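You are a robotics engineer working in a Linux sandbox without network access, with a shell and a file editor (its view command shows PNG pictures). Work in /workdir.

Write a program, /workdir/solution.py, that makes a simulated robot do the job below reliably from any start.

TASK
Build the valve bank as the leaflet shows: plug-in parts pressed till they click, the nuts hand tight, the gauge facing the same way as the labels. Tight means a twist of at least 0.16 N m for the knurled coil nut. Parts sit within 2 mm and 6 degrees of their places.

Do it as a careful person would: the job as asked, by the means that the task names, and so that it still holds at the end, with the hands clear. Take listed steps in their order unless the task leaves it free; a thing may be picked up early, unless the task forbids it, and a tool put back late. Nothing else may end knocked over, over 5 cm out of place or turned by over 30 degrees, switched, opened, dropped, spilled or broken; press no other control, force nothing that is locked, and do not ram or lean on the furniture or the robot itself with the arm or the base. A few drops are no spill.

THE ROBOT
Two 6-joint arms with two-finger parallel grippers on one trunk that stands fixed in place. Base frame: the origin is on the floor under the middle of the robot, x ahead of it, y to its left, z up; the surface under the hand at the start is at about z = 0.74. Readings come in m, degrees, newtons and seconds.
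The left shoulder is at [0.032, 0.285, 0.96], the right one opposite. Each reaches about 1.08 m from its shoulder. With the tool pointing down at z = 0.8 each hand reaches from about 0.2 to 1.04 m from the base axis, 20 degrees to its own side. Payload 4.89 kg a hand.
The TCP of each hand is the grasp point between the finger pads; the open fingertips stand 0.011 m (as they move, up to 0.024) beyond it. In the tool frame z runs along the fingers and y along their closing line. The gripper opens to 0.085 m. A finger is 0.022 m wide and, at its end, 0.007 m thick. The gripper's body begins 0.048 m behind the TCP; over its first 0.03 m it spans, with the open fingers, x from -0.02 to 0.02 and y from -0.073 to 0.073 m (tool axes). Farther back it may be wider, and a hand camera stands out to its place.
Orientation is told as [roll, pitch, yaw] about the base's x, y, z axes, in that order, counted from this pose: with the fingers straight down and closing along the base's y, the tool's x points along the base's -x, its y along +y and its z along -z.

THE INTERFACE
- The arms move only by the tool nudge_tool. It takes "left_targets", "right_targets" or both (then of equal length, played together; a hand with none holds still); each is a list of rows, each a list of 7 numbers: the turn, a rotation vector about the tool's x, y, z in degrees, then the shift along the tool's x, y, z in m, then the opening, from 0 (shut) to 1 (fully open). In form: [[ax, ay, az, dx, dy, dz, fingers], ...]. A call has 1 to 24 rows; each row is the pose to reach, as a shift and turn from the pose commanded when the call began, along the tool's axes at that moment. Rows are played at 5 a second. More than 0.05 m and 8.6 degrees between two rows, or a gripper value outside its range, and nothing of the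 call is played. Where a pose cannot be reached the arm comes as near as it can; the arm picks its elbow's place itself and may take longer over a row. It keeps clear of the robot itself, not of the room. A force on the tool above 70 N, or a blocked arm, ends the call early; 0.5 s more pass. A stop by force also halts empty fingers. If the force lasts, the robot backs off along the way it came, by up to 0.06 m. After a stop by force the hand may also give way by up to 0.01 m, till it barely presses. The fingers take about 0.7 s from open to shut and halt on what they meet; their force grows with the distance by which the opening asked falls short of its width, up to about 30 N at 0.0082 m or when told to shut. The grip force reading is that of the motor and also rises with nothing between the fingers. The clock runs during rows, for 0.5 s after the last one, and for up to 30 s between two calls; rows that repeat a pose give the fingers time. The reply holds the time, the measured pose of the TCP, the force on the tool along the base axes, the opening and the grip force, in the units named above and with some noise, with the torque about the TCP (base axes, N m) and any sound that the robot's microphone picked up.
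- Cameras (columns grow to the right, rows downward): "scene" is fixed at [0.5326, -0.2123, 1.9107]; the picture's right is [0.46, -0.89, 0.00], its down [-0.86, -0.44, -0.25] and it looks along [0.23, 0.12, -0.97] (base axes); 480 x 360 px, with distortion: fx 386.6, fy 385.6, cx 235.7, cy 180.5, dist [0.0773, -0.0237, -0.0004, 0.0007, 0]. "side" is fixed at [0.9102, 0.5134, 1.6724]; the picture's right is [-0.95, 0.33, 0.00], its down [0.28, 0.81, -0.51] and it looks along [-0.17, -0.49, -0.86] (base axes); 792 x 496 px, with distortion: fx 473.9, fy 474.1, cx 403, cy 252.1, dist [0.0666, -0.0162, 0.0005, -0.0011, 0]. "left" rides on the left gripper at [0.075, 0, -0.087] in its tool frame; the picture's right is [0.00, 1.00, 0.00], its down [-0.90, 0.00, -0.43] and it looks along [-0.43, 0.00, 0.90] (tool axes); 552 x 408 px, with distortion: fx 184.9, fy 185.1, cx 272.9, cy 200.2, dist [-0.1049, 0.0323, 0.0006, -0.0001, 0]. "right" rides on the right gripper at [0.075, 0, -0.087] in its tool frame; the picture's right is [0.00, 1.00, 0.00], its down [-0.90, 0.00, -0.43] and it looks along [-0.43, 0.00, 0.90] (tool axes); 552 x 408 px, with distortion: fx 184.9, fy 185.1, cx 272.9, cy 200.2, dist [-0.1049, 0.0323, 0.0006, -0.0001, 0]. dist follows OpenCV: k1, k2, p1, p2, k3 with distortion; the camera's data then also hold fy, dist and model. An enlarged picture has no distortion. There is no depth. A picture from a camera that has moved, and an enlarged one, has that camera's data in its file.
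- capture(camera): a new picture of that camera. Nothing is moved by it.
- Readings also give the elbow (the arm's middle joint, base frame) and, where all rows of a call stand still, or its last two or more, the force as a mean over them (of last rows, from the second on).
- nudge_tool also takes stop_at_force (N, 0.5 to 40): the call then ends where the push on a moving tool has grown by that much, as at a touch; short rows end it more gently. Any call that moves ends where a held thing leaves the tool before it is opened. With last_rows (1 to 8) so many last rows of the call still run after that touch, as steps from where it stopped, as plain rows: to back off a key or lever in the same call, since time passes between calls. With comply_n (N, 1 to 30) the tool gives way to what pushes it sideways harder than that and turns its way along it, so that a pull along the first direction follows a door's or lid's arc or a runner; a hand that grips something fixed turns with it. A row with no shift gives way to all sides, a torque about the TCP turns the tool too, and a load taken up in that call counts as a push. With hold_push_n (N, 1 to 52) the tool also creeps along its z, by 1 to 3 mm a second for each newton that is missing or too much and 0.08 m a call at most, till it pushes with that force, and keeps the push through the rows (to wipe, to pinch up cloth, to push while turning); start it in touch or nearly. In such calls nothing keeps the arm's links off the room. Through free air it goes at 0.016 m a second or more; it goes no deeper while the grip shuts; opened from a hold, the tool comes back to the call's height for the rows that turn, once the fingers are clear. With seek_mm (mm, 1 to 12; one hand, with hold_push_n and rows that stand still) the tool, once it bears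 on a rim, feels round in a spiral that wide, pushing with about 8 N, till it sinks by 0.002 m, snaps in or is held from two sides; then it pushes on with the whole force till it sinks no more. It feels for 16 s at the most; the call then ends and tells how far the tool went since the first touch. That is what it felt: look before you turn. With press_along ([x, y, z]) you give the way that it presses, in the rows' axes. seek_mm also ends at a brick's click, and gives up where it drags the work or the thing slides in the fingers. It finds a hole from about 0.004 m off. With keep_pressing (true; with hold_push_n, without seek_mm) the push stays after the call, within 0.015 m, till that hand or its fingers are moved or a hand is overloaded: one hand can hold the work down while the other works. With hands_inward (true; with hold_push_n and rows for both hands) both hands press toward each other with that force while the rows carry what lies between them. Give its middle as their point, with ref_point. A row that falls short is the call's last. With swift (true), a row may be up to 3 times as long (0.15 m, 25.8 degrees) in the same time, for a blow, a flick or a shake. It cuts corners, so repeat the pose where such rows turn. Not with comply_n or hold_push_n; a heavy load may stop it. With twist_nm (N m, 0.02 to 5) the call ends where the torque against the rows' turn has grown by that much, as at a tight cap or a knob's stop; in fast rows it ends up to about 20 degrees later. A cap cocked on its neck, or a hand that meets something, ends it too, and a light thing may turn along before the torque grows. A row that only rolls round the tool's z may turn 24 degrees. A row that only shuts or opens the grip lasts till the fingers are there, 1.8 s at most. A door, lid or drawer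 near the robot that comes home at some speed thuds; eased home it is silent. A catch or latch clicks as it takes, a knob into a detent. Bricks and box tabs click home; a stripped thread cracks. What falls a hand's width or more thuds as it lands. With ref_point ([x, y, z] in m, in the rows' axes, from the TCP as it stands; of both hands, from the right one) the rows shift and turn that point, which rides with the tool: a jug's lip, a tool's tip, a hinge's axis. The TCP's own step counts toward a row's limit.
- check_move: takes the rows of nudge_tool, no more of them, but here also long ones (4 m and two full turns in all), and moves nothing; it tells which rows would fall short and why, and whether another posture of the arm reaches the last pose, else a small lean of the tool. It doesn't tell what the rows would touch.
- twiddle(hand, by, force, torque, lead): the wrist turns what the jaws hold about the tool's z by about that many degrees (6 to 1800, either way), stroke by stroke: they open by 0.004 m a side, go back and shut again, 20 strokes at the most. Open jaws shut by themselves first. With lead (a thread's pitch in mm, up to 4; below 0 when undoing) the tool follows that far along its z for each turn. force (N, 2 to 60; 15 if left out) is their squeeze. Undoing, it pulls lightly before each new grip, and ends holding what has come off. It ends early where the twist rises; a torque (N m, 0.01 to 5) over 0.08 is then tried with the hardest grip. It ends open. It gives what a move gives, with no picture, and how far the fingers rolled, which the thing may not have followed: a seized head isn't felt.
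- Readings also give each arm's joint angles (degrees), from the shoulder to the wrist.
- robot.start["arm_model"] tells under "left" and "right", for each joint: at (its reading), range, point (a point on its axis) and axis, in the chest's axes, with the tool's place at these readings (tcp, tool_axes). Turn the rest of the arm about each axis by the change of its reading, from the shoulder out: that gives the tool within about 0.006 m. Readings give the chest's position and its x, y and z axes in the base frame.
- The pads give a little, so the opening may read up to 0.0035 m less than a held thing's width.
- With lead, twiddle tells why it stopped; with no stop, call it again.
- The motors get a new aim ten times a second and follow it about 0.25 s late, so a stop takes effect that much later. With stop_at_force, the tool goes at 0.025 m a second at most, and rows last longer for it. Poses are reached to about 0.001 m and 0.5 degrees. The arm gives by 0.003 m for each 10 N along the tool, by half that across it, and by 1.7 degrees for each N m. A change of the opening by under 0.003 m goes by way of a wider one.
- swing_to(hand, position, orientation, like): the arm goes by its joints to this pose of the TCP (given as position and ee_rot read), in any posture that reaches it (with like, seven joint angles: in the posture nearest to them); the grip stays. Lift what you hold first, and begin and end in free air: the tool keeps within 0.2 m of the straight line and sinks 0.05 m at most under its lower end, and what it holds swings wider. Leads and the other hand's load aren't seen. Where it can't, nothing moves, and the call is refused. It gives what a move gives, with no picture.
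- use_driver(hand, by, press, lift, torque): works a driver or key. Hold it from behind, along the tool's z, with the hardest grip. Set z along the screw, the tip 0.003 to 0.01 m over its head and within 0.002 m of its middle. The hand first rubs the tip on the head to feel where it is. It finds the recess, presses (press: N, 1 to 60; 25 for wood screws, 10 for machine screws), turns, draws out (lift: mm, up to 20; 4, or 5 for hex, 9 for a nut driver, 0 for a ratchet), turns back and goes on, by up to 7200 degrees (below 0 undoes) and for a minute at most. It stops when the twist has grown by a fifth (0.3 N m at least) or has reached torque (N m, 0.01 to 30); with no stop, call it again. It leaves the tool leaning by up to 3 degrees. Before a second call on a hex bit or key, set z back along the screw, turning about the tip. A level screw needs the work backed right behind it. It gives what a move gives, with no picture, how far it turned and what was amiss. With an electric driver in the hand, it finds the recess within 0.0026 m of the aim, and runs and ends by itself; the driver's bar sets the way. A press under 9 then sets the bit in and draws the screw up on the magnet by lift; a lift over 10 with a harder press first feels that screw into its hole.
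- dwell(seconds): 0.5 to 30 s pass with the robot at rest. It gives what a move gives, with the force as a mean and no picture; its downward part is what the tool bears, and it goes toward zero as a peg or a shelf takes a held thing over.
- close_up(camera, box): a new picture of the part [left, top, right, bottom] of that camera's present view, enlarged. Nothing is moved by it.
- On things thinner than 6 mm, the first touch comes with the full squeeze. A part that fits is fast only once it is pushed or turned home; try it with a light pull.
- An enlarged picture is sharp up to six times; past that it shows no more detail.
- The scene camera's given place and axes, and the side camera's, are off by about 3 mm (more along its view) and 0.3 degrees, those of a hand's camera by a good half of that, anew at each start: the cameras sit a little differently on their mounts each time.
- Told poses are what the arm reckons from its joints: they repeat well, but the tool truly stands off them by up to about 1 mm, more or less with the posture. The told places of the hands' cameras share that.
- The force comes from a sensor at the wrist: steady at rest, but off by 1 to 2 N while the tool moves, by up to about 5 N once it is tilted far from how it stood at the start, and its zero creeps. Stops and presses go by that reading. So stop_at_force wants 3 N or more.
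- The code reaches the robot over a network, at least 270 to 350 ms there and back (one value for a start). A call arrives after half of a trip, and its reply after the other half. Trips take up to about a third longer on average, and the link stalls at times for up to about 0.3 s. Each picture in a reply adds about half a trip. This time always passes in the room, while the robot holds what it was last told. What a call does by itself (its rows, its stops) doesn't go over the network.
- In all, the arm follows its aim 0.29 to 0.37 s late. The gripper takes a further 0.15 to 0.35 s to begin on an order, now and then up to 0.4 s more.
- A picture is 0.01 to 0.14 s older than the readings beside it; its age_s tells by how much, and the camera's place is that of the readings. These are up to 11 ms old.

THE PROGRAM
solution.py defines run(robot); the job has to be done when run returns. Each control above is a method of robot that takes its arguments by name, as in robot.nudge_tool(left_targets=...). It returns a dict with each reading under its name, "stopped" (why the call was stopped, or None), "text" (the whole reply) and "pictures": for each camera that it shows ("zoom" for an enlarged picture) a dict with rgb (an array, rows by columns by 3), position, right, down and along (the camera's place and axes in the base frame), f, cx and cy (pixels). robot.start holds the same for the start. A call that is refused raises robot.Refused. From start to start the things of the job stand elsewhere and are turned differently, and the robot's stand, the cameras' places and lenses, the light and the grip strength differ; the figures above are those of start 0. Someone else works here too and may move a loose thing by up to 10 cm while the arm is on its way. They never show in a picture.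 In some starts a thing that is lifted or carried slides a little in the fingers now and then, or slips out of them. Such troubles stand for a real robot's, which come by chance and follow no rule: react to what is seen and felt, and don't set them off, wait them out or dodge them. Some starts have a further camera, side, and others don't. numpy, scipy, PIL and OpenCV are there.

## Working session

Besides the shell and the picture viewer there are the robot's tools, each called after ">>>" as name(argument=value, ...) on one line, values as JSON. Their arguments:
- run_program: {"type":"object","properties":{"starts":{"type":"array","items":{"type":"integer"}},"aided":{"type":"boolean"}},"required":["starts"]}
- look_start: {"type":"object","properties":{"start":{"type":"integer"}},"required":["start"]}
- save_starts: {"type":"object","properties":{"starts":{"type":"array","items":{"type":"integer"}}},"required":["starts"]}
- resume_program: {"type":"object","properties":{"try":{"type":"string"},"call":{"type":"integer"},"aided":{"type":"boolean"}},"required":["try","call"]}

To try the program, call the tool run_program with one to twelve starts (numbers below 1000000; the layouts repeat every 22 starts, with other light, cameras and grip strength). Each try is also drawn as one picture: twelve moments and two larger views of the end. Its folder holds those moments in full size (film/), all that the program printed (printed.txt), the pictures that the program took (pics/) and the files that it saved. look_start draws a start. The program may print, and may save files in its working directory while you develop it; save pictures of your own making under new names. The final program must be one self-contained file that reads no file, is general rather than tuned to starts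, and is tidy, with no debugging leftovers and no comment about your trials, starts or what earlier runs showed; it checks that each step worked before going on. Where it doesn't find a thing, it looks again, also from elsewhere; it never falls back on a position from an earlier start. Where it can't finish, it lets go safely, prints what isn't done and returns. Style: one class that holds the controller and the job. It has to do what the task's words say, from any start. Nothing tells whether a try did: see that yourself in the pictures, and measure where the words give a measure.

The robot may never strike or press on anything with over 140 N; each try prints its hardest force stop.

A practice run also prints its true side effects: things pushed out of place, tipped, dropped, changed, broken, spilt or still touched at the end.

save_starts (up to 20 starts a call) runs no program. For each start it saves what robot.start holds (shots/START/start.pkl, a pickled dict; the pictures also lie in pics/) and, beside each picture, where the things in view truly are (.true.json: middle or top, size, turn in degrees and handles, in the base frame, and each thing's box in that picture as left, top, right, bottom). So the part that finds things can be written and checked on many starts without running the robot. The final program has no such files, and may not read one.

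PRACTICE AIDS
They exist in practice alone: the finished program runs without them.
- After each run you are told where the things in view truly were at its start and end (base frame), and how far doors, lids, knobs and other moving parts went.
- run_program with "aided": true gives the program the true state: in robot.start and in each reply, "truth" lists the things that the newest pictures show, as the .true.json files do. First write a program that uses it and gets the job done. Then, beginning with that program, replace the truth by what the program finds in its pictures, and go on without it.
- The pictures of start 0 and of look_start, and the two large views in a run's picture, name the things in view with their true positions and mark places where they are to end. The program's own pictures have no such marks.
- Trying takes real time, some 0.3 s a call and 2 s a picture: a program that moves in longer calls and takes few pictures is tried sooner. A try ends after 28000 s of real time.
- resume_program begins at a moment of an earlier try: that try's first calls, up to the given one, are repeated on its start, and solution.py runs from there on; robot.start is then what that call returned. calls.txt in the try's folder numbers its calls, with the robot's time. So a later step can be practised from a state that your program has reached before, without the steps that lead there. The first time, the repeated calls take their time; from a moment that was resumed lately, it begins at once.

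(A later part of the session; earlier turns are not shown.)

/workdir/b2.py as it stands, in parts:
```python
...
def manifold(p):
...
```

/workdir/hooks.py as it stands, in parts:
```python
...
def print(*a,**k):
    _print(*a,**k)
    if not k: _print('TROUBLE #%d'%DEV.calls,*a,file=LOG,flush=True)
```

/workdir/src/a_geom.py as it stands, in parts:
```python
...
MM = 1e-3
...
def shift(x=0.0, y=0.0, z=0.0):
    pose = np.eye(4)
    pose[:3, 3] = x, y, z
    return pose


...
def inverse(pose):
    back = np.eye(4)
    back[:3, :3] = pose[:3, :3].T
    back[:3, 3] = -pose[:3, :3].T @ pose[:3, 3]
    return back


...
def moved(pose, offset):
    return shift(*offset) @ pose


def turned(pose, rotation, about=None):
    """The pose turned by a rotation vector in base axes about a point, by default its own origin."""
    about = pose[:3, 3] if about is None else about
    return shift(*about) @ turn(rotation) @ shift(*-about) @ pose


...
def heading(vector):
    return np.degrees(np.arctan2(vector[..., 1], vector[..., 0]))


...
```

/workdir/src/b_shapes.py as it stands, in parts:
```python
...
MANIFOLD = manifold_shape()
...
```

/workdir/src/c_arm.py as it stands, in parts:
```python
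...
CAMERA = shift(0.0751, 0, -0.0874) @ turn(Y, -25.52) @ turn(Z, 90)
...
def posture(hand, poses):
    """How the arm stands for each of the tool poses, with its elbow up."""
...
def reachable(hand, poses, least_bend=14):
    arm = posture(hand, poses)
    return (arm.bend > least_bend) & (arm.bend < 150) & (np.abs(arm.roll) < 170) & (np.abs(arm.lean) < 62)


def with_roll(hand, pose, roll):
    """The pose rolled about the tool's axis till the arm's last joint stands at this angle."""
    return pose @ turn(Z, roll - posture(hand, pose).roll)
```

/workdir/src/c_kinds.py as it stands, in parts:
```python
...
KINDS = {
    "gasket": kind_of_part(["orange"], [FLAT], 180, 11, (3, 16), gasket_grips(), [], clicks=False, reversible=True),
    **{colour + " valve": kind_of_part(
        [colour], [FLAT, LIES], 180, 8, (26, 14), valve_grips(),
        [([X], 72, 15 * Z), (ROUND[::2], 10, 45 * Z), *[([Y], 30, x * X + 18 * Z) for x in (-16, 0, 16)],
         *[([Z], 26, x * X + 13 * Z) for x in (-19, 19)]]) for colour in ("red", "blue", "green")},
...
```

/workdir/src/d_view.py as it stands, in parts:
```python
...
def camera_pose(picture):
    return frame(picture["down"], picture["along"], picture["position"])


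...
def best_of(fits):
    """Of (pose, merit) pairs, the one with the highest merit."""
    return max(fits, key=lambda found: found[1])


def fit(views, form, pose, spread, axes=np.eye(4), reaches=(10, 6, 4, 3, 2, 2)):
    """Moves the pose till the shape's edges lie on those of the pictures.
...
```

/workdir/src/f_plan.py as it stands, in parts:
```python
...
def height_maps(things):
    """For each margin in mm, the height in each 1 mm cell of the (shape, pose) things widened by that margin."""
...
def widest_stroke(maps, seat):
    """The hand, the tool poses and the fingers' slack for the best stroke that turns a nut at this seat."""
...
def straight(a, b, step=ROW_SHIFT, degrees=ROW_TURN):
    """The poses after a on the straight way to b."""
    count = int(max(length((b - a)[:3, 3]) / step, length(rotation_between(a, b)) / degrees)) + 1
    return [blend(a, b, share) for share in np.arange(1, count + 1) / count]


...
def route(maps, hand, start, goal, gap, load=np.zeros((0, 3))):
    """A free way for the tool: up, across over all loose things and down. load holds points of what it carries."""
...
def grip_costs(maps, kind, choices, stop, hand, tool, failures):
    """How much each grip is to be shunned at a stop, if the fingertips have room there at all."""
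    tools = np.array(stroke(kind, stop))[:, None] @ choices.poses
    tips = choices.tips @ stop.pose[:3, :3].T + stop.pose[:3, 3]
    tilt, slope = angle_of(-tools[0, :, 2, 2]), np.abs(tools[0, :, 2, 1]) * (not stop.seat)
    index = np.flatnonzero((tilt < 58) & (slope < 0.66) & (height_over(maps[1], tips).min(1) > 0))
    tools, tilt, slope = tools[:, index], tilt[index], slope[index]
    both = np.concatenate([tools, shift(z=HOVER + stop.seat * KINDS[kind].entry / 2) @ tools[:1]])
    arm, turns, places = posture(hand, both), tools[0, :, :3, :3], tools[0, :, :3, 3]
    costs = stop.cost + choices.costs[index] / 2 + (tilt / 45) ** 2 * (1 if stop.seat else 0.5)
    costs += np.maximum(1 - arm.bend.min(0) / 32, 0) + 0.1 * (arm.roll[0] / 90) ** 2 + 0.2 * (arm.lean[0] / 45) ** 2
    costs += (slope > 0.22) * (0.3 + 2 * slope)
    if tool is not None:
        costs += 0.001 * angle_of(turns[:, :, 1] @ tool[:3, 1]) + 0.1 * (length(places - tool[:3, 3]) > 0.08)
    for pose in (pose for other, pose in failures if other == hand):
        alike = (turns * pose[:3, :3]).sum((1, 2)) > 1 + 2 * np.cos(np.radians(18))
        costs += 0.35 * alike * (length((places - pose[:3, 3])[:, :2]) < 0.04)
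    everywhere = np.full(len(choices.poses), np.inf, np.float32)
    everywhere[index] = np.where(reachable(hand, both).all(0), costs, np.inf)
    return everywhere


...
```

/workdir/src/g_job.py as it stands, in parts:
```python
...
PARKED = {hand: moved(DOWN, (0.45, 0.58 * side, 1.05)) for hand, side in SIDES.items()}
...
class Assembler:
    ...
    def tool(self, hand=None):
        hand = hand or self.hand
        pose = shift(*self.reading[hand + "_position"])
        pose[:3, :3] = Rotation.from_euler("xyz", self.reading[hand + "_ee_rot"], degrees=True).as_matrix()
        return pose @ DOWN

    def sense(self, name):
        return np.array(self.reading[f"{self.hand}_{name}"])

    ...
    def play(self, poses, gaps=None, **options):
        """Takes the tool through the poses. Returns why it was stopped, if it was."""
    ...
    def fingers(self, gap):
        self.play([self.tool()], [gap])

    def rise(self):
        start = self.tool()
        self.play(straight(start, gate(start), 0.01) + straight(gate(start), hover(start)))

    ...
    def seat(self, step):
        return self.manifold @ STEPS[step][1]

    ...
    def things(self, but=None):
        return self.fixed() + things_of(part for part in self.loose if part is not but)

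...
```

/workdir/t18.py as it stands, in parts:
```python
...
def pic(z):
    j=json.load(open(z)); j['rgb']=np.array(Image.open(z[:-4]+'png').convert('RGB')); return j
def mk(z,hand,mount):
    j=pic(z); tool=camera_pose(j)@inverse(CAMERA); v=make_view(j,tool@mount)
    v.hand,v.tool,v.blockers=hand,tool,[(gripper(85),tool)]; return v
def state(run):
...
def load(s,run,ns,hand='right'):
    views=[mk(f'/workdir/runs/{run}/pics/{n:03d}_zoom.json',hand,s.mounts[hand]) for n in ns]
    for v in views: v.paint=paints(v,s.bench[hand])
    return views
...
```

```bash
cd /workdir; sed -n 420,700p src/g_job.py
```

```text
            if self.lower(moved(goal, (entry + 3 * MM) * Z), 5 * MM) > 3 * MM:
                raise Trouble(f"something is in the way of the {kind}")
            self.settle(moved(goal, (entry + 3 * MM) * Z))
            self.free_force = self.sense("wrist_force")
            above = self.feel_down(goal, 3 * MM if kind == "coil" else 1.2 * MM, home)
            if above > home and attempt and kind != "gasket":
                self.play([self.tool()] * 3, hold_push_n=8, seek_mm=4, press_along=(-Z @ goal[:3, :3]).tolist())
                self.check_grip()
                above = (self.tool() - goal)[2, 3]
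            if above < home or self.held_fast():
                return goal[2, 3]
            self.move(moved(self.tool(), (entry + 0.016 - (self.tool() - goal)[2, 3]) * Z))
        raise Trouble(f"the {kind} doesn't go in")

    def press(self, lowest, least=-np.inf):
        """Presses down in small steps till no click is due and the least force is borne, but not too hard or deep."""
        for _ in range(16):
            if self.borne()[2] < (24 if self.clicks_due else least) and self.tool()[2, 3] > lowest:
                self.play([moved(self.tool(), -1.5 * MM * Z)] * 3)

    def press_on_top(self, step):
        """Presses a part that stands in its place home with the fingertips."""
        height, gap = KINDS[STEPS[step][0]].top
        maps = height_maps([thing for thing in self.things() if not np.array_equal(thing[1], self.seat(step))])
        choices = grips([X, Y], gap, height * Z, 0, LEANS[:4], aside=9)
        hand, poses, _ = easiest(maps, [[self.seat(step) @ grip.pose] for grip in choices], gap * MM)
        self.use(hand)
        self.travel(moved(poses[0], HOVER * Z), gap * MM)
        goal = self.align(step) @ inverse(self.manifold) @ poses[0]
        self.settle(moved(goal, HOVER * Z))
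        self.lower(moved(goal, -2 * MM * Z), 2 * MM, 4)
        self.press(goal[2, 3] - 5 * MM, 10)
        self.rise()

    def height_in_seat(self, step, pose):
        """How far above this pose the step's part stands, as seen from where the hand is."""
        kind, form = STEPS[step][0], SHAPES[STEPS[step][0]]
        pose = self.align(step) @ inverse(self.manifold) @ pose
        view = self.look_at(form, pose)
        for height in np.arange(0, KINDS[kind].entry + 2 * MM, 3 * MM):
            start = moved(pose, height * Z)
            seen, share = self.locate(view, form, start, (0.6, 0.6, 0.8, 0.5, 0.5, 2), (5, 4, 3, 2, 2))
            if share > 0.58 and length(rotation_between(pose, seen)) < 4:
                return (seen - pose)[2, 3]
        raise Trouble(f"the {kind} isn't in its place")

    def twist_about(self, pose):
        return (self.sense("ft_torque") + np.cross((self.tool() - pose)[:3, 3], self.sense("wrist_force")))[2]

    def stroke(self, seat, poses, gap, **options):
        """Grips the nut, turns it through the poses and goes back open.

        Returns the twist that was left on the nut at the end, and whether the turn was stopped by its twist.
        """
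        def reached():
            return np.argmin([length(rotation_between(self.tool(), pose)) for pose in poses[:-1]])

        self.settle(poses[0], 0.8 * MM)
        self.fingers(0)
        if abs(self.sense("finger_gap") - NUT_WIDTH) > 4 * MM:
            raise Trouble("the nut isn't between the fingers")
        firm = "torque" in str(self.play(poses[1:], **options))
        if firm:  # The wrist swings back after such a stop, and the nut must not be left with a turn that way.
            onward = poses[reached() + 1:][:4]
            self.play(straight(self.tool(), onward[0]) + onward[1:])
        twist = self.twist_about(seat)
        self.fingers(gap)
        twist -= self.twist_about(seat)
        self.play(poses[reached()::-1])
        return twist, firm

    def screw_down(self, step):
        """Turns the nut down stroke by stroke till it takes more than the twist asked for.

        Returns False if it only spins, with no hold on the thread.
        """
        seat = self.seat(step)
        hand, poses, slack = widest_stroke(height_maps(self.fixed(step) + things_of(self.loose)), seat)
        gap, sweep = NUT_WIDTH + 2 * slack, ROW_TURN * (len(poses) - 1)
        self.use(hand)
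        self.travel(moved(poses[0], 0.025 * Z), gap)
        correction = self.align(step) @ inverse(self.manifold)
        poses = [moved(correction @ pose, Z * (MM + LEAD * ROW_TURN / 360 * (len(poses) - number)))
                 for number, pose in enumerate(poses)]
        if self.lower(poses[0], 4 * MM) > 2 * MM:
            raise Trouble("the fingers touch something on the way to the nut")
        options, twists = dict(hold_push_n=3, press_along=(-Z @ poses[0][:3, :3]).tolist()), [0]
        for _ in range(int(3200 / sweep) + 6):
            twist, firm = self.stroke(seat, poses, gap, **options)
            twists.append(max(twist, 1.3 * TIGHT * firm))
            if min(twists[-2:]) > 1.25 * TIGHT or min(twists[-6:]) > 0.65 * TIGHT and max(twists[-6:]) > TIGHT:
                if twist < 1.5 * TIGHT:  # Fingers that slip this early still take the nut a little farther each time.
                    for _ in range(int(np.ceil(600 / sweep))):
                        self.stroke(seat, poses, gap)
                self.rise()
                return True
            options = dict(twist_nm=1.3 * TIGHT)
        self.fingers(0)
        if self.held_fast():
            raise Trouble("the nut doesn't get tight")
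        self.lower(poses[0], 2 * MM)
        self.fingers(gap)
        self.rise()
        return False

    def install(self, step, move):
        self.suspects.append(self.seat(step)[:3, 3])
        if KINDS[self.load.kind].clicks:
            self.clicks_due = 1
            self.press(self.enter(step, move) - 2 * MM)
        else:
            self.enter(step, move)
        if self.load.kind == "nut":
            self.relieve(2)
            start, axis = self.tool(), (self.tool() @ self.load.pose)[:3, 3]
            self.play([turned(start, -Z * angle, axis) for angle in np.arange(7.5, 91, 7.5)],
                      hold_push_n=3, press_along=(-Z @ start[:3, :3]).tolist())
        self.let_go(move.leaving)
        self.pressed_again = False
        self.secure(step, self.seat(step))

    def secure(self, step, pose, in_sight=True):
        """Finishes a part that stands at its seat and makes sure that it sits there and that all around is latched."""
        kind, self.fitted = STEPS[step][0], step + 1
        try:
            if kind == "nut" and not self.screw_down(step):
                self.fitted = step
                return self.loose.append(loose_part(kind, flipped(kind, pose), one_way=True))
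            if kind != "nut" and not in_sight:
                self.press_on_top(step)
            for attempt in range(3):
                if self.height_in_seat(step, pose) < 1.4 * MM:
                    break
                if attempt == 2:
                    raise Trouble(f"the {kind} doesn't go home")
                self.press_on_top(step)
            for other in topmost(step)[:3]:
                if self.clicks_due:
                    self.press_on_top(other)
            if self.clicks_due and KINDS[kind].clicks:
                raise Trouble(f"the {kind} hasn't clicked")
        except (Trouble, self.robot.Refused):
            self.fitted = step
            self.loose.append(loose_part(kind, pose, tumbled=True))
            raise

    # -------- the job

    def plan_for(self, part, goals, things, spare=True):
        maps, tools = height_maps(things), {hand: self.tool(hand) for hand in SIDES}
        between = stopovers(part, free_places(maps, self.area), self.seat(len(STEPS) - 1))
        attempt = partial(plan, maps, part, goals, between, tools, self.failures)
        return attempt() or (attempt(spare=True) if spare else None)

    def shift_aside(self, part):
        """Sets a part down where it is in no one's way and the finished bank isn't in its way."""
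        places = free_places(height_maps(self.fixed(len(STEPS)) + things_of(self.loose)), self.area)
        goals = stopovers(part, places)
        move = self.plan_for(part, goals, self.things(but=part)) if goals else None
        if move and self.take(move):
            self.set_down(move)
        return move is not None

    def hemmed_in(self, kind):
        """A part of another kind that lies on the manifold, or one that the bank would fence in by its step."""
        for part in self.loose:
            if not part.accessible and length((part.pose - self.manifold)[:2, 3]) < 0.3:
                step = max(number for number, (other, _) in enumerate(STEPS) if other == part.kind)
                later = dict(STEPS[step + 1:])
                things = self.fixed(step) + things_of(other for other in self.loose if other.kind in later)
                if (part.kind != kind if self.on_manifold(part)
                        else not self.plan_for(part, seatings(part.kind, self.seat(step)), things, spare=False)):
                    return part
                part.accessible = True
        return None

    def advance(self, step):
        """Makes one move toward the step."""
        kind = STEPS[step][0]
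        if all(part.kind != kind for part in self.loose):
            self.search_widely()
        parts = [part for part in self.loose if part.kind == kind]
        if not parts:
            raise LookupError(f"no {kind} is to be seen")
        for part in parts:
            pose = stands_at(part, self.seat(step))
            if pose is not None and (kind == "nut" or not self.pressed_again):
                self.loose = [other for other in self.loose if other is not part]
                self.pressed_again, self.suspects = True, [pose[:3, 3]]
                return self.secure(step, pose, in_sight=False)
        if hemmed := self.hemmed_in(kind):
            if self.shift_aside(hemmed):
                return
            hemmed.accessible = True
        parts = [part for part in parts if self.on_manifold(part) or part.one_way] or parts
        goals = seatings(kind, self.seat(step))
        moves = [self.plan_for(part, goals, self.things(but=part)) for part in parts]
        move = min(filter(None, moves), key=lambda move: move.cost, default=None)
        if move is None:
            self.make_room(parts[0], goals)
        elif self.take(move):
            finish = partial(self.install, step) if move.target.seat else self.set_down
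            finish(move)

    def make_room(self, part, goals):
        """Moves a neighbour out of the way of a part that the fingers can't get round, or else the part itself."""
        def distance(other):
            return length(carry(other.pose, SHAPES[other.kind].middle) - carry(part.pose, SHAPES[part.kind].middle))

        near = [other for other in sorted(self.loose, key=distance) if 0 < distance(other) < 0.15]
        rest = self.fixed() + things_of(other for other in self.loose if distance(other) >= 0.15)
        if not (near and self.plan_for(part, goals, rest) and any(map(self.shift_aside, near))):
            self.drag(part)

    def drag(self, part):
        """Draws a part out of a tight spot with the fingertips pressed lightly on its top."""
        middle = carry(part.pose, SHAPES[part.kind].middle)
        self.suspects, found = [middle], plan_drag(self.things(but=part), part, self.drags)
        if found is None:
            raise Trouble(f"the hands can't get at the {part.kind}")
        hand, poses, way = found
        self.drags.append((middle, way))
        self.use(hand)
        self.travel(hover(poses[0]), 0)
        if self.lower(moved(poses[0], -4 * MM * Z), 2 * MM, 3, gate(poses[0])) > 9 * MM:
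            raise Trouble(f"the fingers touch something on the way to the {part.kind}")
        self.move(moved(self.tool(), Z * 0.3 * MM * (self.borne()[2] - 6)))
        self.play([moved(self.tool(), (pose - poses[0])[:3, 3]) for pose in poses[1:]], stop_at_force=12)
        self.rise()
        self.suspects = [middle + way]
        self.take_stock()

    def withdraw(self):
        """Frees the hand: what it holds is put back unless it is fast, and it leaves upward."""
        if self.load and self.held_fast():
            self.let_go(4 * MM)
        elif self.load:
            self.move(moved(self.tool(), 0.015 * Z))
            self.put_back()
        elif self.tool()[2, 3] < TABLE + 0.16:
            self.fingers(self.sense("finger_gap") + 6 * MM * (self.sense("gripper_force") > 5))
            self.rise()

    def complete(self, step):
        """Works at a step till it is done, taking stock after each mishap."""
        kind, shaken = STEPS[step][0], False
        self.clicks_due, self.pressed_again, self.failures = int(KINDS[kind].clicks), False, []
        for _ in range(30):
            try:
                if shaken:
                    self.withdraw()
                    self.take_stock()
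                    shaken = False
                self.advance(step)
            except (Trouble, self.robot.Refused) as trouble:
                print(f"Step {step + 1}, {kind}: {trouble}")
                self.failures.append((self.hand, self.tool()))
                shaken = True
            if self.fitted > step or len(self.failures) > 10:
                break
        if self.fitted <= step:
            raise LookupError(f"the {kind} can't be fitted")

    def run(self):
        try:
            self.survey()
            for step in range(len(STEPS)):
                self.complete(step)
        except (LookupError, Trouble, self.robot.Refused) as trouble:
            print(f"Stopped: {trouble}")
        for finish in (self.withdraw, lambda: self.travel(PARKED[self.hand])):
            with suppress(Trouble, self.robot.Refused):
                finish()
        undone = [kind for kind, _ in STEPS[self.fitted:]]
        print("Not done: " + ", ".join(undone) if undone else "The valve bank is built.")


def run(robot):
    Assembler(robot).run()
```

View /workdir/runs/035_start135/film.png

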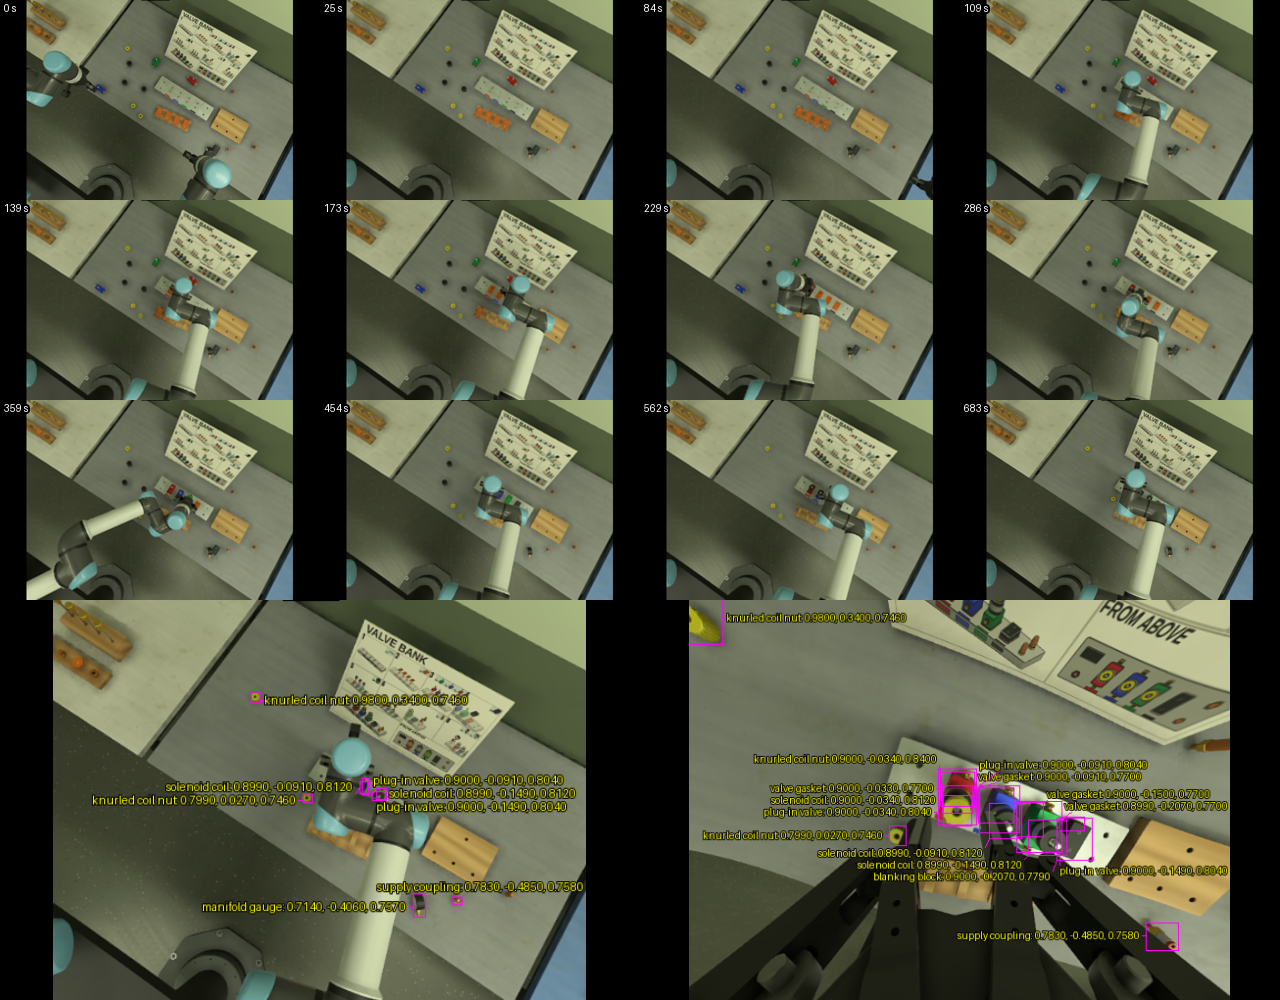

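```bash
cd /workdir; cat t18.py; cat /tmp/resume3.py; cat mk.sh; ls runs/035_start135/film; for n in 373 376 378 381 382; do python3 -c "
import json;d=json.load(open('runs/035_start135/pics/${n}_zoom.json'));print($n,{k:d[k] for k in d if k in('position','along','right','down','f')})"; done
```

```text
"""t18.py RUN FITTED pic numbers...: repeats a search from the pictures of a run of the final build"""
from lib import *
import json,sys
exec(compile(open("/workdir/src/g_job.py").read(),"g_job.py","exec"))
from PIL import Image
def pic(z):
    j=json.load(open(z)); j['rgb']=np.array(Image.open(z[:-4]+'png').convert('RGB')); return j
def mk(z,hand,mount):
    j=pic(z); tool=camera_pose(j)@inverse(CAMERA); v=make_view(j,tool@mount)
    v.hand,v.tool,v.blockers=hand,tool,[(gripper(85),tool)]; return v
def state(run):
    cache=f'/tmp/st_{run}.pkl'; zs=sorted(glob.glob(f'/workdir/runs/{run}/pics/*_zoom.json'))[:20]
    hands=['left']*4+['right']*6
    s=Assembler.__new__(Assembler); s.loose=[]; s.fitted=0
    if os.path.exists(cache): s.mounts=pickle.load(open(cache,'rb'))
    else:
        s.mounts={h:true_mount([mk(z,h,CAMERA) for z,k in zip(zs[1::2],hands) if k==h]) for h in SIDES}; pickle.dump(s.mounts,open(cache,'wb'))
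    views=[mk(z,h,s.mounts[h]) for z,h in zip(zs[::2],hands)]
    s.bench={h:bench_colour([v for v in views if v.hand==h]) for h in SIDES}
    for v in views: v.paint=paints(v,s.bench[v.hand])
    s.find_fixtures(views); return s,views
def load(s,run,ns,hand='right'):
    views=[mk(f'/workdir/runs/{run}/pics/{n:03d}_zoom.json',hand,s.mounts[hand]) for n in ns]
    for v in views: v.paint=paints(v,s.bench[hand])
    return views
if __name__=='__main__':
    run=sys.argv[1]; s,_=state(run); s.fitted=int(sys.argv[2]); views=load(s,run,map(int,sys.argv[3:]))
    t=time.time(); s.search(views); print('%.0fs'%(time.time()-t))
    for p in s.loose: print(p.kind,p.tumbled,(carry(p.pose,SHAPES[p.kind].middle)*1000).round(1),p.pose[:3,2].round(2),round(p.merit,2))
    pal=np.array([(0,0,0),(90,90,90),(150,150,150),(255,255,255),(40,40,40),(80,140,190),(0,0,255),(0,128,255),(0,200,200),(120,255,255),(0,200,0),(255,0,0)],np.uint8)
    cv2.imwrite('/tmp/p.png',np.vstack([np.hstack([v.rgb[:,:,::-1] for v in views[:4]]),np.hstack([pal[v.loose] for v in views[:4]])]))

@hook('find_fixtures')
def _(old,s,v):
    r=old(s,v); s.fitted=16; s.manifold=np.array([[0.99999997876371, 0.00020608876556437773, 0.0, 0.8487910176071386], [-0.00020608876556437765, 0.9999999787637103, 0.0, -0.17013510850294644], [0.0, 0.0, 0.9999999999999999, 0.7680000000000003], [0.0, 0.0, 0.0, 1.0]]); s.fixtures[0]=(MANIFOLD,s.manifold); return r
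def run(robot):
    start=dict(robot.start); start['pictures']={h:robot.capture(camera=h)['pictures'][h] for h in SIDES}
    class R:
        def __getattr__(s,k): return start if k=='start' else getattr(robot,k)
    s=Assembler(R())
    try:
        s.survey(); log([brief(s,p) for p in s.loose])
        for step in range(16,18): s.complete(step)
    except LookupError as e: print('Stopped',e)
    s.withdraw(); s.travel(PARKED[s.hand]); print('fitted',s.fitted)
#!/bin/sh
# usage: mk.sh [extra files]  (no argument: the final program)
cat src/[a-g]_*.py "$@" > solution.py && python3 -m py_compile solution.py && rm -rf __pycache__
00_0s.png
01_25s.png
02_84s.png
03_109s.png
04_139s.png
05_173s.png
06_229s.png
07_286s.png
08_359s.png
09_454s.png
10_562s.png
11_683s.png
373 {'position': [0.6183, 0.0341, 0.9137], 'right': [0.0013, 1.0, -0.0027], 'down': [0.9722, -0.0006, 0.2341], 'along': [0.2341, -0.0029, -0.9722], 'f': 1094.5}
376 {'position': [0.6176, 0.0325, 0.8689], 'right': [0.0013, 1.0, 0.0046], 'down': [0.9732, -0.0023, 0.2299], 'along': [0.2299, 0.0042, -0.9732], 'f': 888.5}
378 {'position': [0.6177, 0.0325, 0.8689], 'right': [0.0013, 1.0, 0.0046], 'down': [0.9732, -0.0023, 0.2299], 'along': [0.2299, 0.0042, -0.9732], 'f': 888.5}
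381 {'position': [0.9267, 0.0147, 0.9835], 'right': [0.867, -0.4982, 0.0001], 'down': [-0.4851, -0.8442, 0.2283], 'along': [-0.1137, -0.198, -0.9736], 'f': 888.5}
382 {'position': [0.9267, 0.0147, 0.9836], 'right': [0.8671, -0.4982, -0.0], 'down': [-0.485, -0.8443, 0.2282], 'along': [-0.1137, -0.1979, -0.9736], 'f': 555.8}
```

```bash
cd /workdir; cat > t21.py <<'EOF'
from t18 import *
run='035_start135'
s,_=state(run); s.fitted=11
print(s.manifold.round(4))
j=pic(f'/workdir/runs/{run}/pics/382_zoom.json'); tool=camera_pose(j)@inverse(CAMERA)
print(tool.round(4))
axis=s.seat(11)[:3,3]
for ang in (0,30,60,90):
    for dz in (0,-0.025,0.02,0.1):
        p=moved(turned(tool,-Z*ang,axis),Z*dz); a=posture('right',p)
        print(ang,dz,'bend %.1f roll %.1f lean %.1f'%(a.bend,a.roll,a.lean),reachable('right',p,7))
EOF
python3 t21.py; sed -n 1,40p runs/035_start135/calls.txt | head -5; ls runs/035_start135/pics | grep -v zoom | tail
```

```text
[[ 1.    0.    0.    0.9 ]
 [-0.    1.    0.   -0.12]
 [ 0.    0.    1.    0.77]
 [ 0.    0.    0.    1.  ]]
[[ 0.49  0.87  0.11  0.9 ]
 [ 0.85 -0.5   0.19 -0.03]
 [ 0.21 -0.   -0.98  0.88]
 [ 0.    0.    0.    1.  ]]
0 0 bend 31.2 roll 134.6 lean 8.8 True
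0 -0.025 bend 33.3 roll 134.6 lean 8.8 True
0 0.02 bend 29.1 roll 134.6 lean 8.8 True
0 0.1 bend 13.7 roll 134.6 lean 8.8 True
30 0 bend 35.9 roll 165.8 lean 3.1 True
30 -0.025 bend 37.7 roll 165.8 lean 3.1 True
30 0.02 bend 34.1 roll 165.8 lean 3.1 True
30 0.1 bend 22.6 roll 165.8 lean 3.1 True
60 0 bend 33.6 roll -163.1 lean -3.6 True
60 -0.025 bend 35.5 roll -163.1 lean -3.6 True
60 0.02 bend 31.7 roll -163.1 lean -3.6 True
60 0.1 bend 19.0 roll -163.1 lean -3.6 True
90 0 bend 23.6 roll -132.0 lean -9.2 True
90 -0.025 bend 26.3 roll -132.0 lean -9.2 True
90 0.02 bend 20.8 roll -132.0 lean -9.2 True
90 0.1 bend 0.0 roll -132.0 lean -9.2 False
1 3.6 s nudge_tool
2 7.0 s nudge_tool
3 7.3 s close_up
4 7.9 s close_up
5 11.1 s nudge_tool
000_left.json
000_left.png
000_right.json
000_right.png
000_scene.json
000_scene.png
000_side.json
000_side.png
```

```bash
cd /workdir; cat > t21.py <<'EOF'
from t18 import *
np.set_printoptions(precision=4,suppress=True)
run='035_start135'
s,_=state(run); s.fitted=11
j=pic(f'/workdir/runs/{run}/pics/382_zoom.json'); tool=camera_pose(j)@inverse(CAMERA)
axis=s.seat(11)[:3,3]; print(s.seat(11), tool, KINDS['nut'].entry)
maps=height_maps(s.things())
hand,poses,slack=widest_stroke(maps,s.seat(11)); print(hand,slack,len(poses)); print(poses[0]); goal=moved(poses[0],0.025*Z)
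for dz in (-0.01,0,0.01,0.02,0.03,0.04):
    p=moved(turned(tool,-Z*90,axis),Z*dz); a=posture('right',p)
    print(dz,'bend %.1f roll %.1f'%(a.bend,a.roll),[route(maps,'right',p,g,0.035) is not None for g in (goal,PARKED['right'])])
a=posture('right',np.array(poses)); print(a.roll,a.bend)
EOF
python3 t21.py; python3 -c "
import pickle
d=pickle.load(open('/workdir/shots/0/start.pkl','rb'))
for j in d['arm_model']['right']['joints'] if isinstance(d['arm_model']['right'],dict) and 'joints' in d['arm_model']['right'] else [d['arm_model']['right']]: print(j)
"
```

```text
[[ 1.      0.0038  0.      0.8994]
 [-0.0038  1.      0.     -0.0333]
 [ 0.      0.      1.      0.827 ]
 [ 0.      0.      0.      1.    ]] [[ 0.4866  0.8671  0.1063  0.8994]
 [ 0.8471 -0.4981  0.1851 -0.0327]
 [ 0.2135 -0.     -0.9769  0.8822]
 [ 0.      0.      0.      1.    ]] 0.011
right 0.005 17
[[ 0.0619 -0.9978 -0.0225  0.8994]
 [-0.9376 -0.0659  0.3413 -0.0338]
 [-0.342   0.     -0.9397  0.8549]
 [ 0.      0.      0.      1.    ]]
-0.01 bend 24.8 roll -132.0 [True, True]
0 bend 23.6 roll -132.0 [True, True]
0.01 bend 22.3 roll -132.0 [True, True]
0.02 bend 20.8 roll -132.0 [True, True]
0.03 bend 19.1 roll -132.0 [True, True]
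0.04 bend 17.1 roll -132.0 [True, True]
[-82.1251 -73.4989 -64.8432 -56.1972 -47.5927 -39.0514 -30.5835 -22.1879 -13.8537  -5.5622   2.7103  10.9896  19.3008  27.665   36.0969  44.6022  53.1756] [25.7138 32.0721 36.9647 40.8379 43.8972 46.255  47.9783 49.1089 49.6728 49.6854 49.153  48.0741 46.4369 44.216  41.3643 37.7975 33.36  ]
{'at': [-4.85, 15.42, 0.0, 85.32, 100.74, 90.01, -4.82], 'range': [[-170.0, 170.0], [-95.0, 112.0], [0.0, 0.0], [2.0, 164.0], [-66.0, 273.0], [-170.0, 170.0], [-175.0, 175.0]], 'point': [[0.06, -0.42, 0.0], [0.0717, -0.2825, 0.0], [0.0717, -0.2825, 0.0], [0.1732, -0.4226, 0.4097], [0.557, -0.4551, 0.3367], [0.5677, -0.3286, 0.3367], [0.6673, -0.3371, 0.2367]], 'axis': [[0.0, 0.0, 1.0], [0.0845, 0.9964, 0.0], [0.0, 0.0, 0.0], [0.0845, 0.9964, 0.0], [-0.0845, -0.9964, 0.0], [-0.9964, 0.0845, -0.0001], [0.0, -0.0002, -1.0]], 'slides': [False, False, False, False, False, False, False], 'tcp': [0.6674, -0.3371, 0.0946], 'tool_axes': [[-1.0, 0.0006, 0.0], [0.0006, 1.0, -0.0002], [0.0, -0.0002, -1.0]]}
```

View /workdir/runs/035_start135/film/11_683s.png

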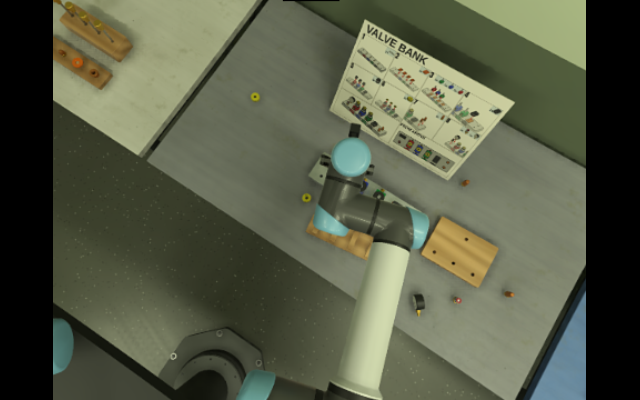

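```bash
cd /workdir; python3 - <<'EOF'
import re
p='src/f_plan.py'; s=open(p).read()
old="""    everywhere[index] = np.where(reachable(hand, both).all(0), costs, np.inf)
"""
new="""    everywhere[index] = np.where(reachable(hand, both).all(0) & (np.ptp(arm.roll, axis=0) < 180), costs, np.inf)
"""
assert old in s; open(p,'w').write(s.replace(old,new))
p='src/g_job.py'; s=open(p).read()
old="""            self.fingers(self.sense("finger_gap") + 6 * MM * (self.sense("gripper_force") > 5))
            self.rise()

"""
new="""            self.fingers(self.sense("finger_gap") + 6 * MM * (self.sense("gripper_force") > 5))
            self.rise()
        start, arm = self.tool(), posture(self.hand, self.tool())
        if not route(height_maps(self.things()), self.hand, start, PARKED[self.hand], self.sense("finger_gap")):
            eased = with_roll(self.hand, moved(start, 0.02 * Z - 0.03 * arm.ahead), 0.9 * arm.roll)
            self.play(straight(start, eased, 5 * MM), stop_at_force=6)

"""
assert old in s; s=s.replace(old,new)
old='''        """Frees the hand: what it holds is put back unless it is fast, and it leaves upward."""
'''
new='''        """Frees the hand: what it holds is put back unless it is fast, and it leaves upward.

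        Where no way leads on from there, the arm is eased back from its limits.
        """
'''
assert old in s; s=s.replace(old,new)
open(p,'w').write(s)
EOF
awk 'length>120{print FILENAME": "FNR}' src/*.py
cat > t21.py <<'EOF'
from t18 import *
np.set_printoptions(precision=4,suppress=True)
run='035_start135'
s,_=state(run); s.fitted=11
j=pic(f'/workdir/runs/{run}/pics/382_zoom.json'); tool=camera_pose(j)@inverse(CAMERA)
axis=s.seat(11)[:3,3]
maps=height_maps(s.things())
hand,poses,slack=widest_stroke(maps,s.seat(11)); goal=moved(poses[0],0.025*Z)
p=moved(turned(tool,-Z*38.5,axis),Z*0.02); a=posture('right',p)
t=time.time(); print('bend %.1f roll %.1f'%(a.bend,a.roll),[route(maps,'right',p,g,0.035) is not None for g in (goal,PARKED['right'])],time.time()-t)
p=with_roll('right', moved(p, 0.02 * Z - 0.03 * a.ahead), 0.9 * a.roll); a=posture('right',p)
t=time.time(); print('bend %.1f roll %.1f'%(a.bend,a.roll),[route(maps,'right',p,g,0.035) is not None for g in (goal,PARKED['right'])],time.time()-t)
EOF
python3 t21.py; ls runs/035_start136 ; cat runs/035_start136/printed.txt; ls runs/035_start136/pics | wc -l
```

```text
bend 34.1 roll 174.6 [False, False] 0.13948392868041992
bend 44.6 roll 157.1 [True, True] 0.06372690200805664
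calls.txt
film
film.png
pics
printed.txt
solution.py
Step 1, gasket: the hand meets something
Step 1, gasket: the gasket has slipped out of the fingers
Step 9, coil: the coil has slipped out of the fingers
Step 11, coil: the coil has slipped out of the fingers
Step 18, gauge: the gauge isn't where it was
The valve bank is built.
396
```

View /workdir/runs/035_start136/film.png

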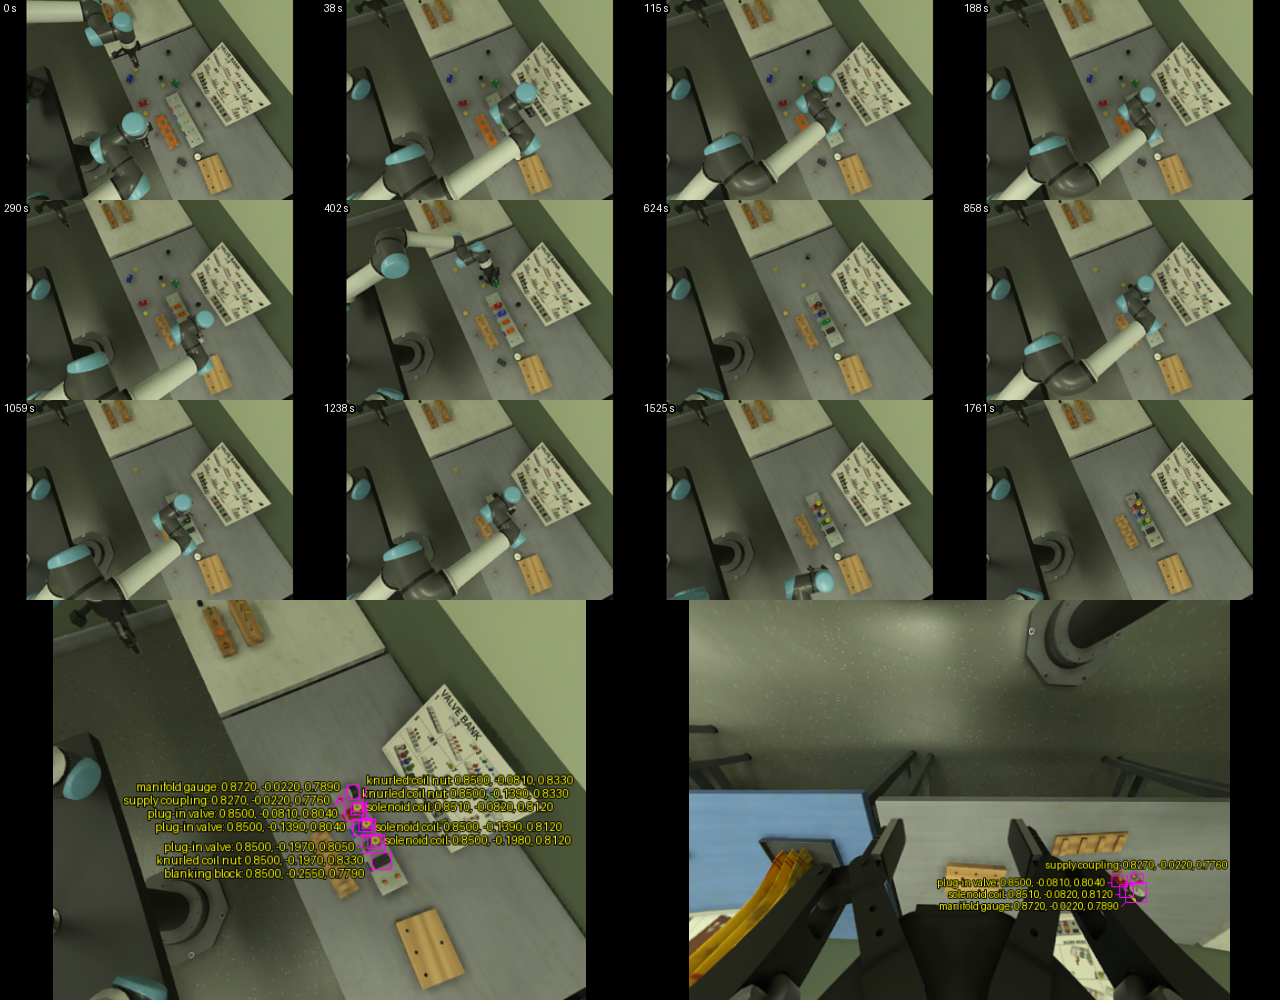

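```bash
cd /workdir; cat > t22.py <<'EOF'
from t18 import *
np.set_printoptions(precision=4,suppress=True)
run='035_start136'
s,_=state(run); print(s.manifold[:3,3], heading(s.manifold[:3,0]))
zs=sorted(glob.glob(f'/workdir/runs/{run}/pics/*_zoom.json'))
for z in zs[20:75]:
    j=json.load(open(z)); 
    p=np.array(j['position'])
    if abs(p[0]-0.85)<0.12 and abs(p[1]+0.15)<0.2 and j['f']<600:
        v=mk(z,'right',s.mounts['right'])
        starts=[s.manifold@shift(x*MM,y*MM) for x,y in ((0,0),(-2,-2),(-2,2),(2,-2),(2,2))]
        m,sh=best_of(fit([v],MANIFOLD,st,(2,2,1,0.1,0.1,0.5),reaches=(6,4,3,2,2)) for st in starts)
        print(z[-14:],p,int(j['f']),m[:3,3],round(heading(m[:3,0]),2),round(sh,2))
EOF
python3 t22.py; sed -n 28,75p runs/035_start136/calls.txt | tr '\n' ';'; ls shots | head -30
```

```text
[ 0.8499 -0.1717  0.768 ] -0.10889623876515458
/056_zoom.json [ 0.7749 -0.0839  0.9045] 518 [ 0.8499 -0.1711  0.768 ] 0.09 0.53
/057_zoom.json [ 0.7749 -0.0839  0.9045] 367 [ 0.8499 -0.1714  0.7679] 0.13 0.79
/068_zoom.json [ 0.8039 -0.0876  1.0267] 343 [ 0.8507 -0.1696  0.7671] 0.08 0.75
/070_zoom.json [ 0.804  -0.2233  0.9924] 341 [ 0.85   -0.1692  0.7673] -0.04 0.92
/076_zoom.json [0.7319 0.0363 0.9741] 343 [ 0.8508 -0.1693  0.7688] 0.07 0.87
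/078_zoom.json [ 0.8038 -0.0891  1.0265] 343 [ 0.8507 -0.1694  0.7669] 0.08 0.77
/090_zoom.json [ 0.8504 -0.1111  0.906 ] 515 [ 0.8497 -0.1691  0.7672] -0.25 0.5
/092_zoom.json [ 0.8504 -0.1111  0.9061] 512 [ 0.85   -0.169   0.7676] -0.14 0.43
/095_zoom.json [ 0.8502 -0.176   0.8942] 512 [ 0.85   -0.1684  0.7677] 0.07 0.64
/096_zoom.json [ 0.8502 -0.176   0.8942] 364 [ 0.8499 -0.1686  0.7676] -0.05 0.71
/103_zoom.json [ 0.8503 -0.1735  0.9145] 416 [ 0.8496 -0.1689  0.7675] -0.05 0.9
/116_zoom.json [ 0.7753 -0.1422  0.9054] 518 [ 0.85   -0.1688  0.7681] 0.04 0.66
/117_zoom.json [ 0.7753 -0.1423  0.9055] 369 [ 0.85   -0.1689  0.7682] 0.04 0.79
/126_zoom.json [ 0.7756 -0.1392  0.926 ] 424 [ 0.8498 -0.1689  0.7681] 0.05 0.89
/141_zoom.json [ 0.7743 -0.2006  0.9053] 518 [ 0.8497 -0.1691  0.7677] 0.03 0.68
/142_zoom.json [ 0.7742 -0.2005  0.9054] 370 [ 0.8497 -0.169   0.7679] 0.03 0.8
/149_zoom.json [ 0.7742 -0.197   0.9241] 420 [ 0.85   -0.169   0.7683] 0.05 0.89
/162_zoom.json [ 0.7743 -0.259   0.9043] 518 [ 0.85   -0.1687  0.7681] 0.01 0.51
/163_zoom.json [ 0.7742 -0.259   0.9045] 367 [ 0.8499 -0.1688  0.7681] -0.0 0.77
/170_zoom.json [ 0.7744 -0.2555  0.9253] 422 [ 0.8499 -0.169   0.7681] 0.01 0.88
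/183_zoom.json [ 0.7747 -0.0841  0.918 ] 314 [ 0.8501 -0.1692  0.7678] 0.09 0.84
/184_zoom.json [ 0.7747 -0.0842  0.918 ] 404 [ 0.8501 -0.1692  0.7679] 0.06 0.78
/199_zoom.json [ 0.7758 -0.0805  0.9362] 448 [ 0.8501 -0.169   0.7678] 0.07 0.82
/200_zoom.json [ 0.7758 -0.0806  0.9362] 444 [ 0.8502 -0.169   0.768 ] 0.05 0.8
/212_zoom.json [ 0.7532 -0.1424  0.8993] 320 [ 0.8499 -0.1692  0.7678] -0.01 0.78
/213_zoom.json [ 0.7533 -0.1424  0.8992] 396 [ 0.8499 -0.169   0.768 ] -0.01 0.82
/230_zoom.json [ 0.7512 -0.1389  0.9148] 429 [ 0.8499 -0.169   0.7683] 0.04 0.83
/231_zoom.json [ 0.7513 -0.1389  0.9146] 436 [ 0.85   -0.169   0.7681] 0.03 0.83
28 47.0 s nudge_tool;29 47.4 s close_up;30 48.0 s close_up;31 51.0 s nudge_tool;32 51.5 s close_up;33 52.0 s close_up;34 83.9 s nudge_tool;35 87.9 s nudge_tool;36 89.1 s nudge_tool;37 89.5 s close_up;38 92.7 s nudge_tool;39 93.1 s close_up;40 95.7 s nudge_tool;41 96.1 s close_up;42 97.9 s nudge_tool;43 101.3 s nudge_tool;44 101.7 s close_up;45 103.0 s close_up;46 105.3 s nudge_tool;47 106.4 s nudge_tool;48 107.6 s nudge_tool;49 108.6 s nudge_tool;50 110.8 s nudge_tool;51 112.4 s nudge_tool;52 114.5 s nudge_tool;53 116.9 s nudge_tool;54 117.3 s close_up;55 120.3 s nudge_tool;56 120.6 s close_up;57 124.1 s nudge_tool;58 124.4 s close_up;59 127.6 s nudge_tool;60 127.9 s close_up;61 131.0 s nudge_tool;62 131.4 s close_up;63 135.0 s nudge_tool;64 135.4 s close_up;65 167.3 s nudge_tool;66 171.7 s nudge_tool;67 172.1 s close_up;68 173.9 s nudge_tool;69 174.3 s close_up;70 177.3 s nudge_tool;71 177.7 s close_up;72 180.1 s nudge_tool;73 180.4 s close_up;74 182.2 s nudge_tool;75 184.8 s nudge_tool;0
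1
10
11
12
13
14
15
16
17
18
19
2
20
21
3
4
5
6
7
8
9
```

```bash
cd /workdir; python3 - <<'EOF'
import cv2,numpy as np,json,glob
r='runs/035_start136/pics/'
ns=[int(z.split('/')[-1][:3]) for z in sorted(glob.glob(r+'*_zoom.json'))]
print(ns[18:40])
ims=[]
for n in (49,51,53,56,57,68):
    try:
        im=cv2.imread(r+'%03d_zoom.png'%n); j=json.load(open(r+'%03d_zoom.json'%n)); print(n,im.shape,j['position'],j['along'])
        im=cv2.resize(im,(552,408)); cv2.putText(im,str(n),(5,25),0,0.9,(0,255,255),2); ims.append(im)
    except Exception as e: print(n,e)
while len(ims)<6: ims.append(np.zeros_like(ims[0]))
cv2.imwrite('/tmp/p.png',np.vstack([np.hstack(ims[:3]),np.hstack(ims[3:])]))
EOF
grep -n "def follow_fixture" -A22 src/e_find.py; grep -n "def find_fixture" -A26 src/e_find.py; grep -n '"gasket"' src/c_kinds.py
```

```text
[40, 41, 47, 49, 52, 56, 57, 68, 70, 73, 76, 78, 81, 85, 87, 90, 92, 95, 96, 103, 104, 108]
49 (411, 552, 3) [0.6437, -0.28, 0.8665] [0.4322, 0.028, -0.9014]
51 [Errno 2] No such file or directory: 'runs/035_start136/pics/051_zoom.json'
53 [Errno 2] No such file or directory: 'runs/035_start136/pics/053_zoom.json'
56 (411, 552, 3) [0.7749, -0.0839, 0.9045] [0.4346, -0.0078, -0.9005]
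57 (411, 552, 3) [0.7749, -0.0839, 0.9045] [0.4345, -0.0078, -0.9006]
68 (411, 552, 3) [0.8039, -0.0876, 1.0267] [0.4297, -0.0038, -0.903]
123:def follow_fixture(views, form, pose):
124-    """The pose of a loose wooden fixture, which is sought afresh if it doesn't show where it was."""
125-    views = showing(views, form, pose, 0.3)
126-    if not views or fit(views, form, pose, (1, 1, 0, 0, 0, 0.5), reaches=(3, 2))[1] > 0.35:
127-        return pose
128-    found = find_fixture(views, form, TABLE, TABLE + 0.015, range(-90, 90, 6))
129-    return pose if found is None else found
130-
131-
132-def find_leaflet(views, manifold):
133-    """The leaflet's pose, from the long white edge on which it stands."""
134-    plan, paint = mosaic(views, TABLE)
135-    white = np.float32((paint == PAINT["white"]) & ~silhouette(plan, MANIFOLD, manifold, 10))
136-    strip, found = shape(("white", box((0, 20), (-210, 210), (0, 1))), spacing=20), []
137-    for yaw in range(-45, 46, 2):
138-        pose = shift(*plan.eye[:2], TABLE) @ turn(Z, yaw)
139-        behind, before = (render(plan, strip, pose @ shift(x), plan.centre - 100, (200, 200)) > 0 for x in (0, -0.02))
140-        _, best, _, where = cv2.minMaxLoc(cv2.filter2D(white, -1, np.float32(behind) - before, borderType=0))
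141-        found.append((best / behind.sum(), yaw, on_level(plan, np.array(where), TABLE)))
142-    suits, yaw, place = max(found, key=lambda entry: entry[0])
143-    pose, share = fit(views, LEAFLET, shift(*place) @ turn(Z, yaw), (5, 20, 0, 0, 0, 2), reaches=(20, 12, 8, 6, 4, 3))
144-    return pose if suits > 0.2 and share > 0.35 else None
145-
112:def find_fixture(views, form, base, level, yaws):
113-    """The pose of a large thing whose origin is at the height base and whose paints lie near the level."""
114-    plan, paint = mosaic(views, level)
115-    if "wood" in form.colours:
116-        paint[paint == PAINT["orange"]] = PAINT["wood"]
117-    start = shift(*plan.eye[:2], base)
118-    pose, suits = best_of(match(plan, paint, form, start @ turn(Z, yaw), plan.size / 2) for yaw in yaws)
119-    pose, share = fit(views, form, pose, (8, 8, 0, 0, 0, 4), reaches=(12, 8, 6, 4, 3, 2))
120-    return pose if suits > 0.25 and share > 0.35 else None
121-
122-
123-def follow_fixture(views, form, pose):
124-    """The pose of a loose wooden fixture, which is sought afresh if it doesn't show where it was."""
125-    views = showing(views, form, pose, 0.3)
126-    if not views or fit(views, form, pose, (1, 1, 0, 0, 0, 0.5), reaches=(3, 2))[1] > 0.35:
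127-        return pose
128-    found = find_fixture(views, form, TABLE, TABLE + 0.015, range(-90, 90, 6))
129-    return pose if found is None else found
130-
131-
132-def find_leaflet(views, manifold):
133-    """The leaflet's pose, from the long white edge on which it stands."""
134-    plan, paint = mosaic(views, TABLE)
135-    white = np.float32((paint == PAINT["white"]) & ~silhouette(plan, MANIFOLD, manifold, 10))
136-    strip, found = shape(("white", box((0, 20), (-210, 210), (0, 1))), spacing=20), []
137-    for yaw in range(-45, 46, 2):
138-        pose = shift(*plan.eye[:2], TABLE) @ turn(Z, yaw)
108:    "gasket": kind_of_part(["orange"], [FLAT], 180, 11, (3, 16), gasket_grips(), [], clicks=False, reversible=True),
136:    (["gasket"] * 4, [(0, y) for y in STATIONS.values()], 0, 0),
146:    tops = {tuple(seat[:2, 3]): number for number, (kind, seat) in enumerate(STEPS[:step + 1]) if kind != "gasket"}[ WARN:0@0.025] global loadsave.cpp:275 findDecoder imread_('runs/035_start136/pics/051_zoom.png'): can't open/read file: check file path/integrity
[ WARN:0@0.025] global loadsave.cpp:275 findDecoder imread_('runs/035_start136/pics/053_zoom.png'): can't open/read file: check file path/integrity
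```

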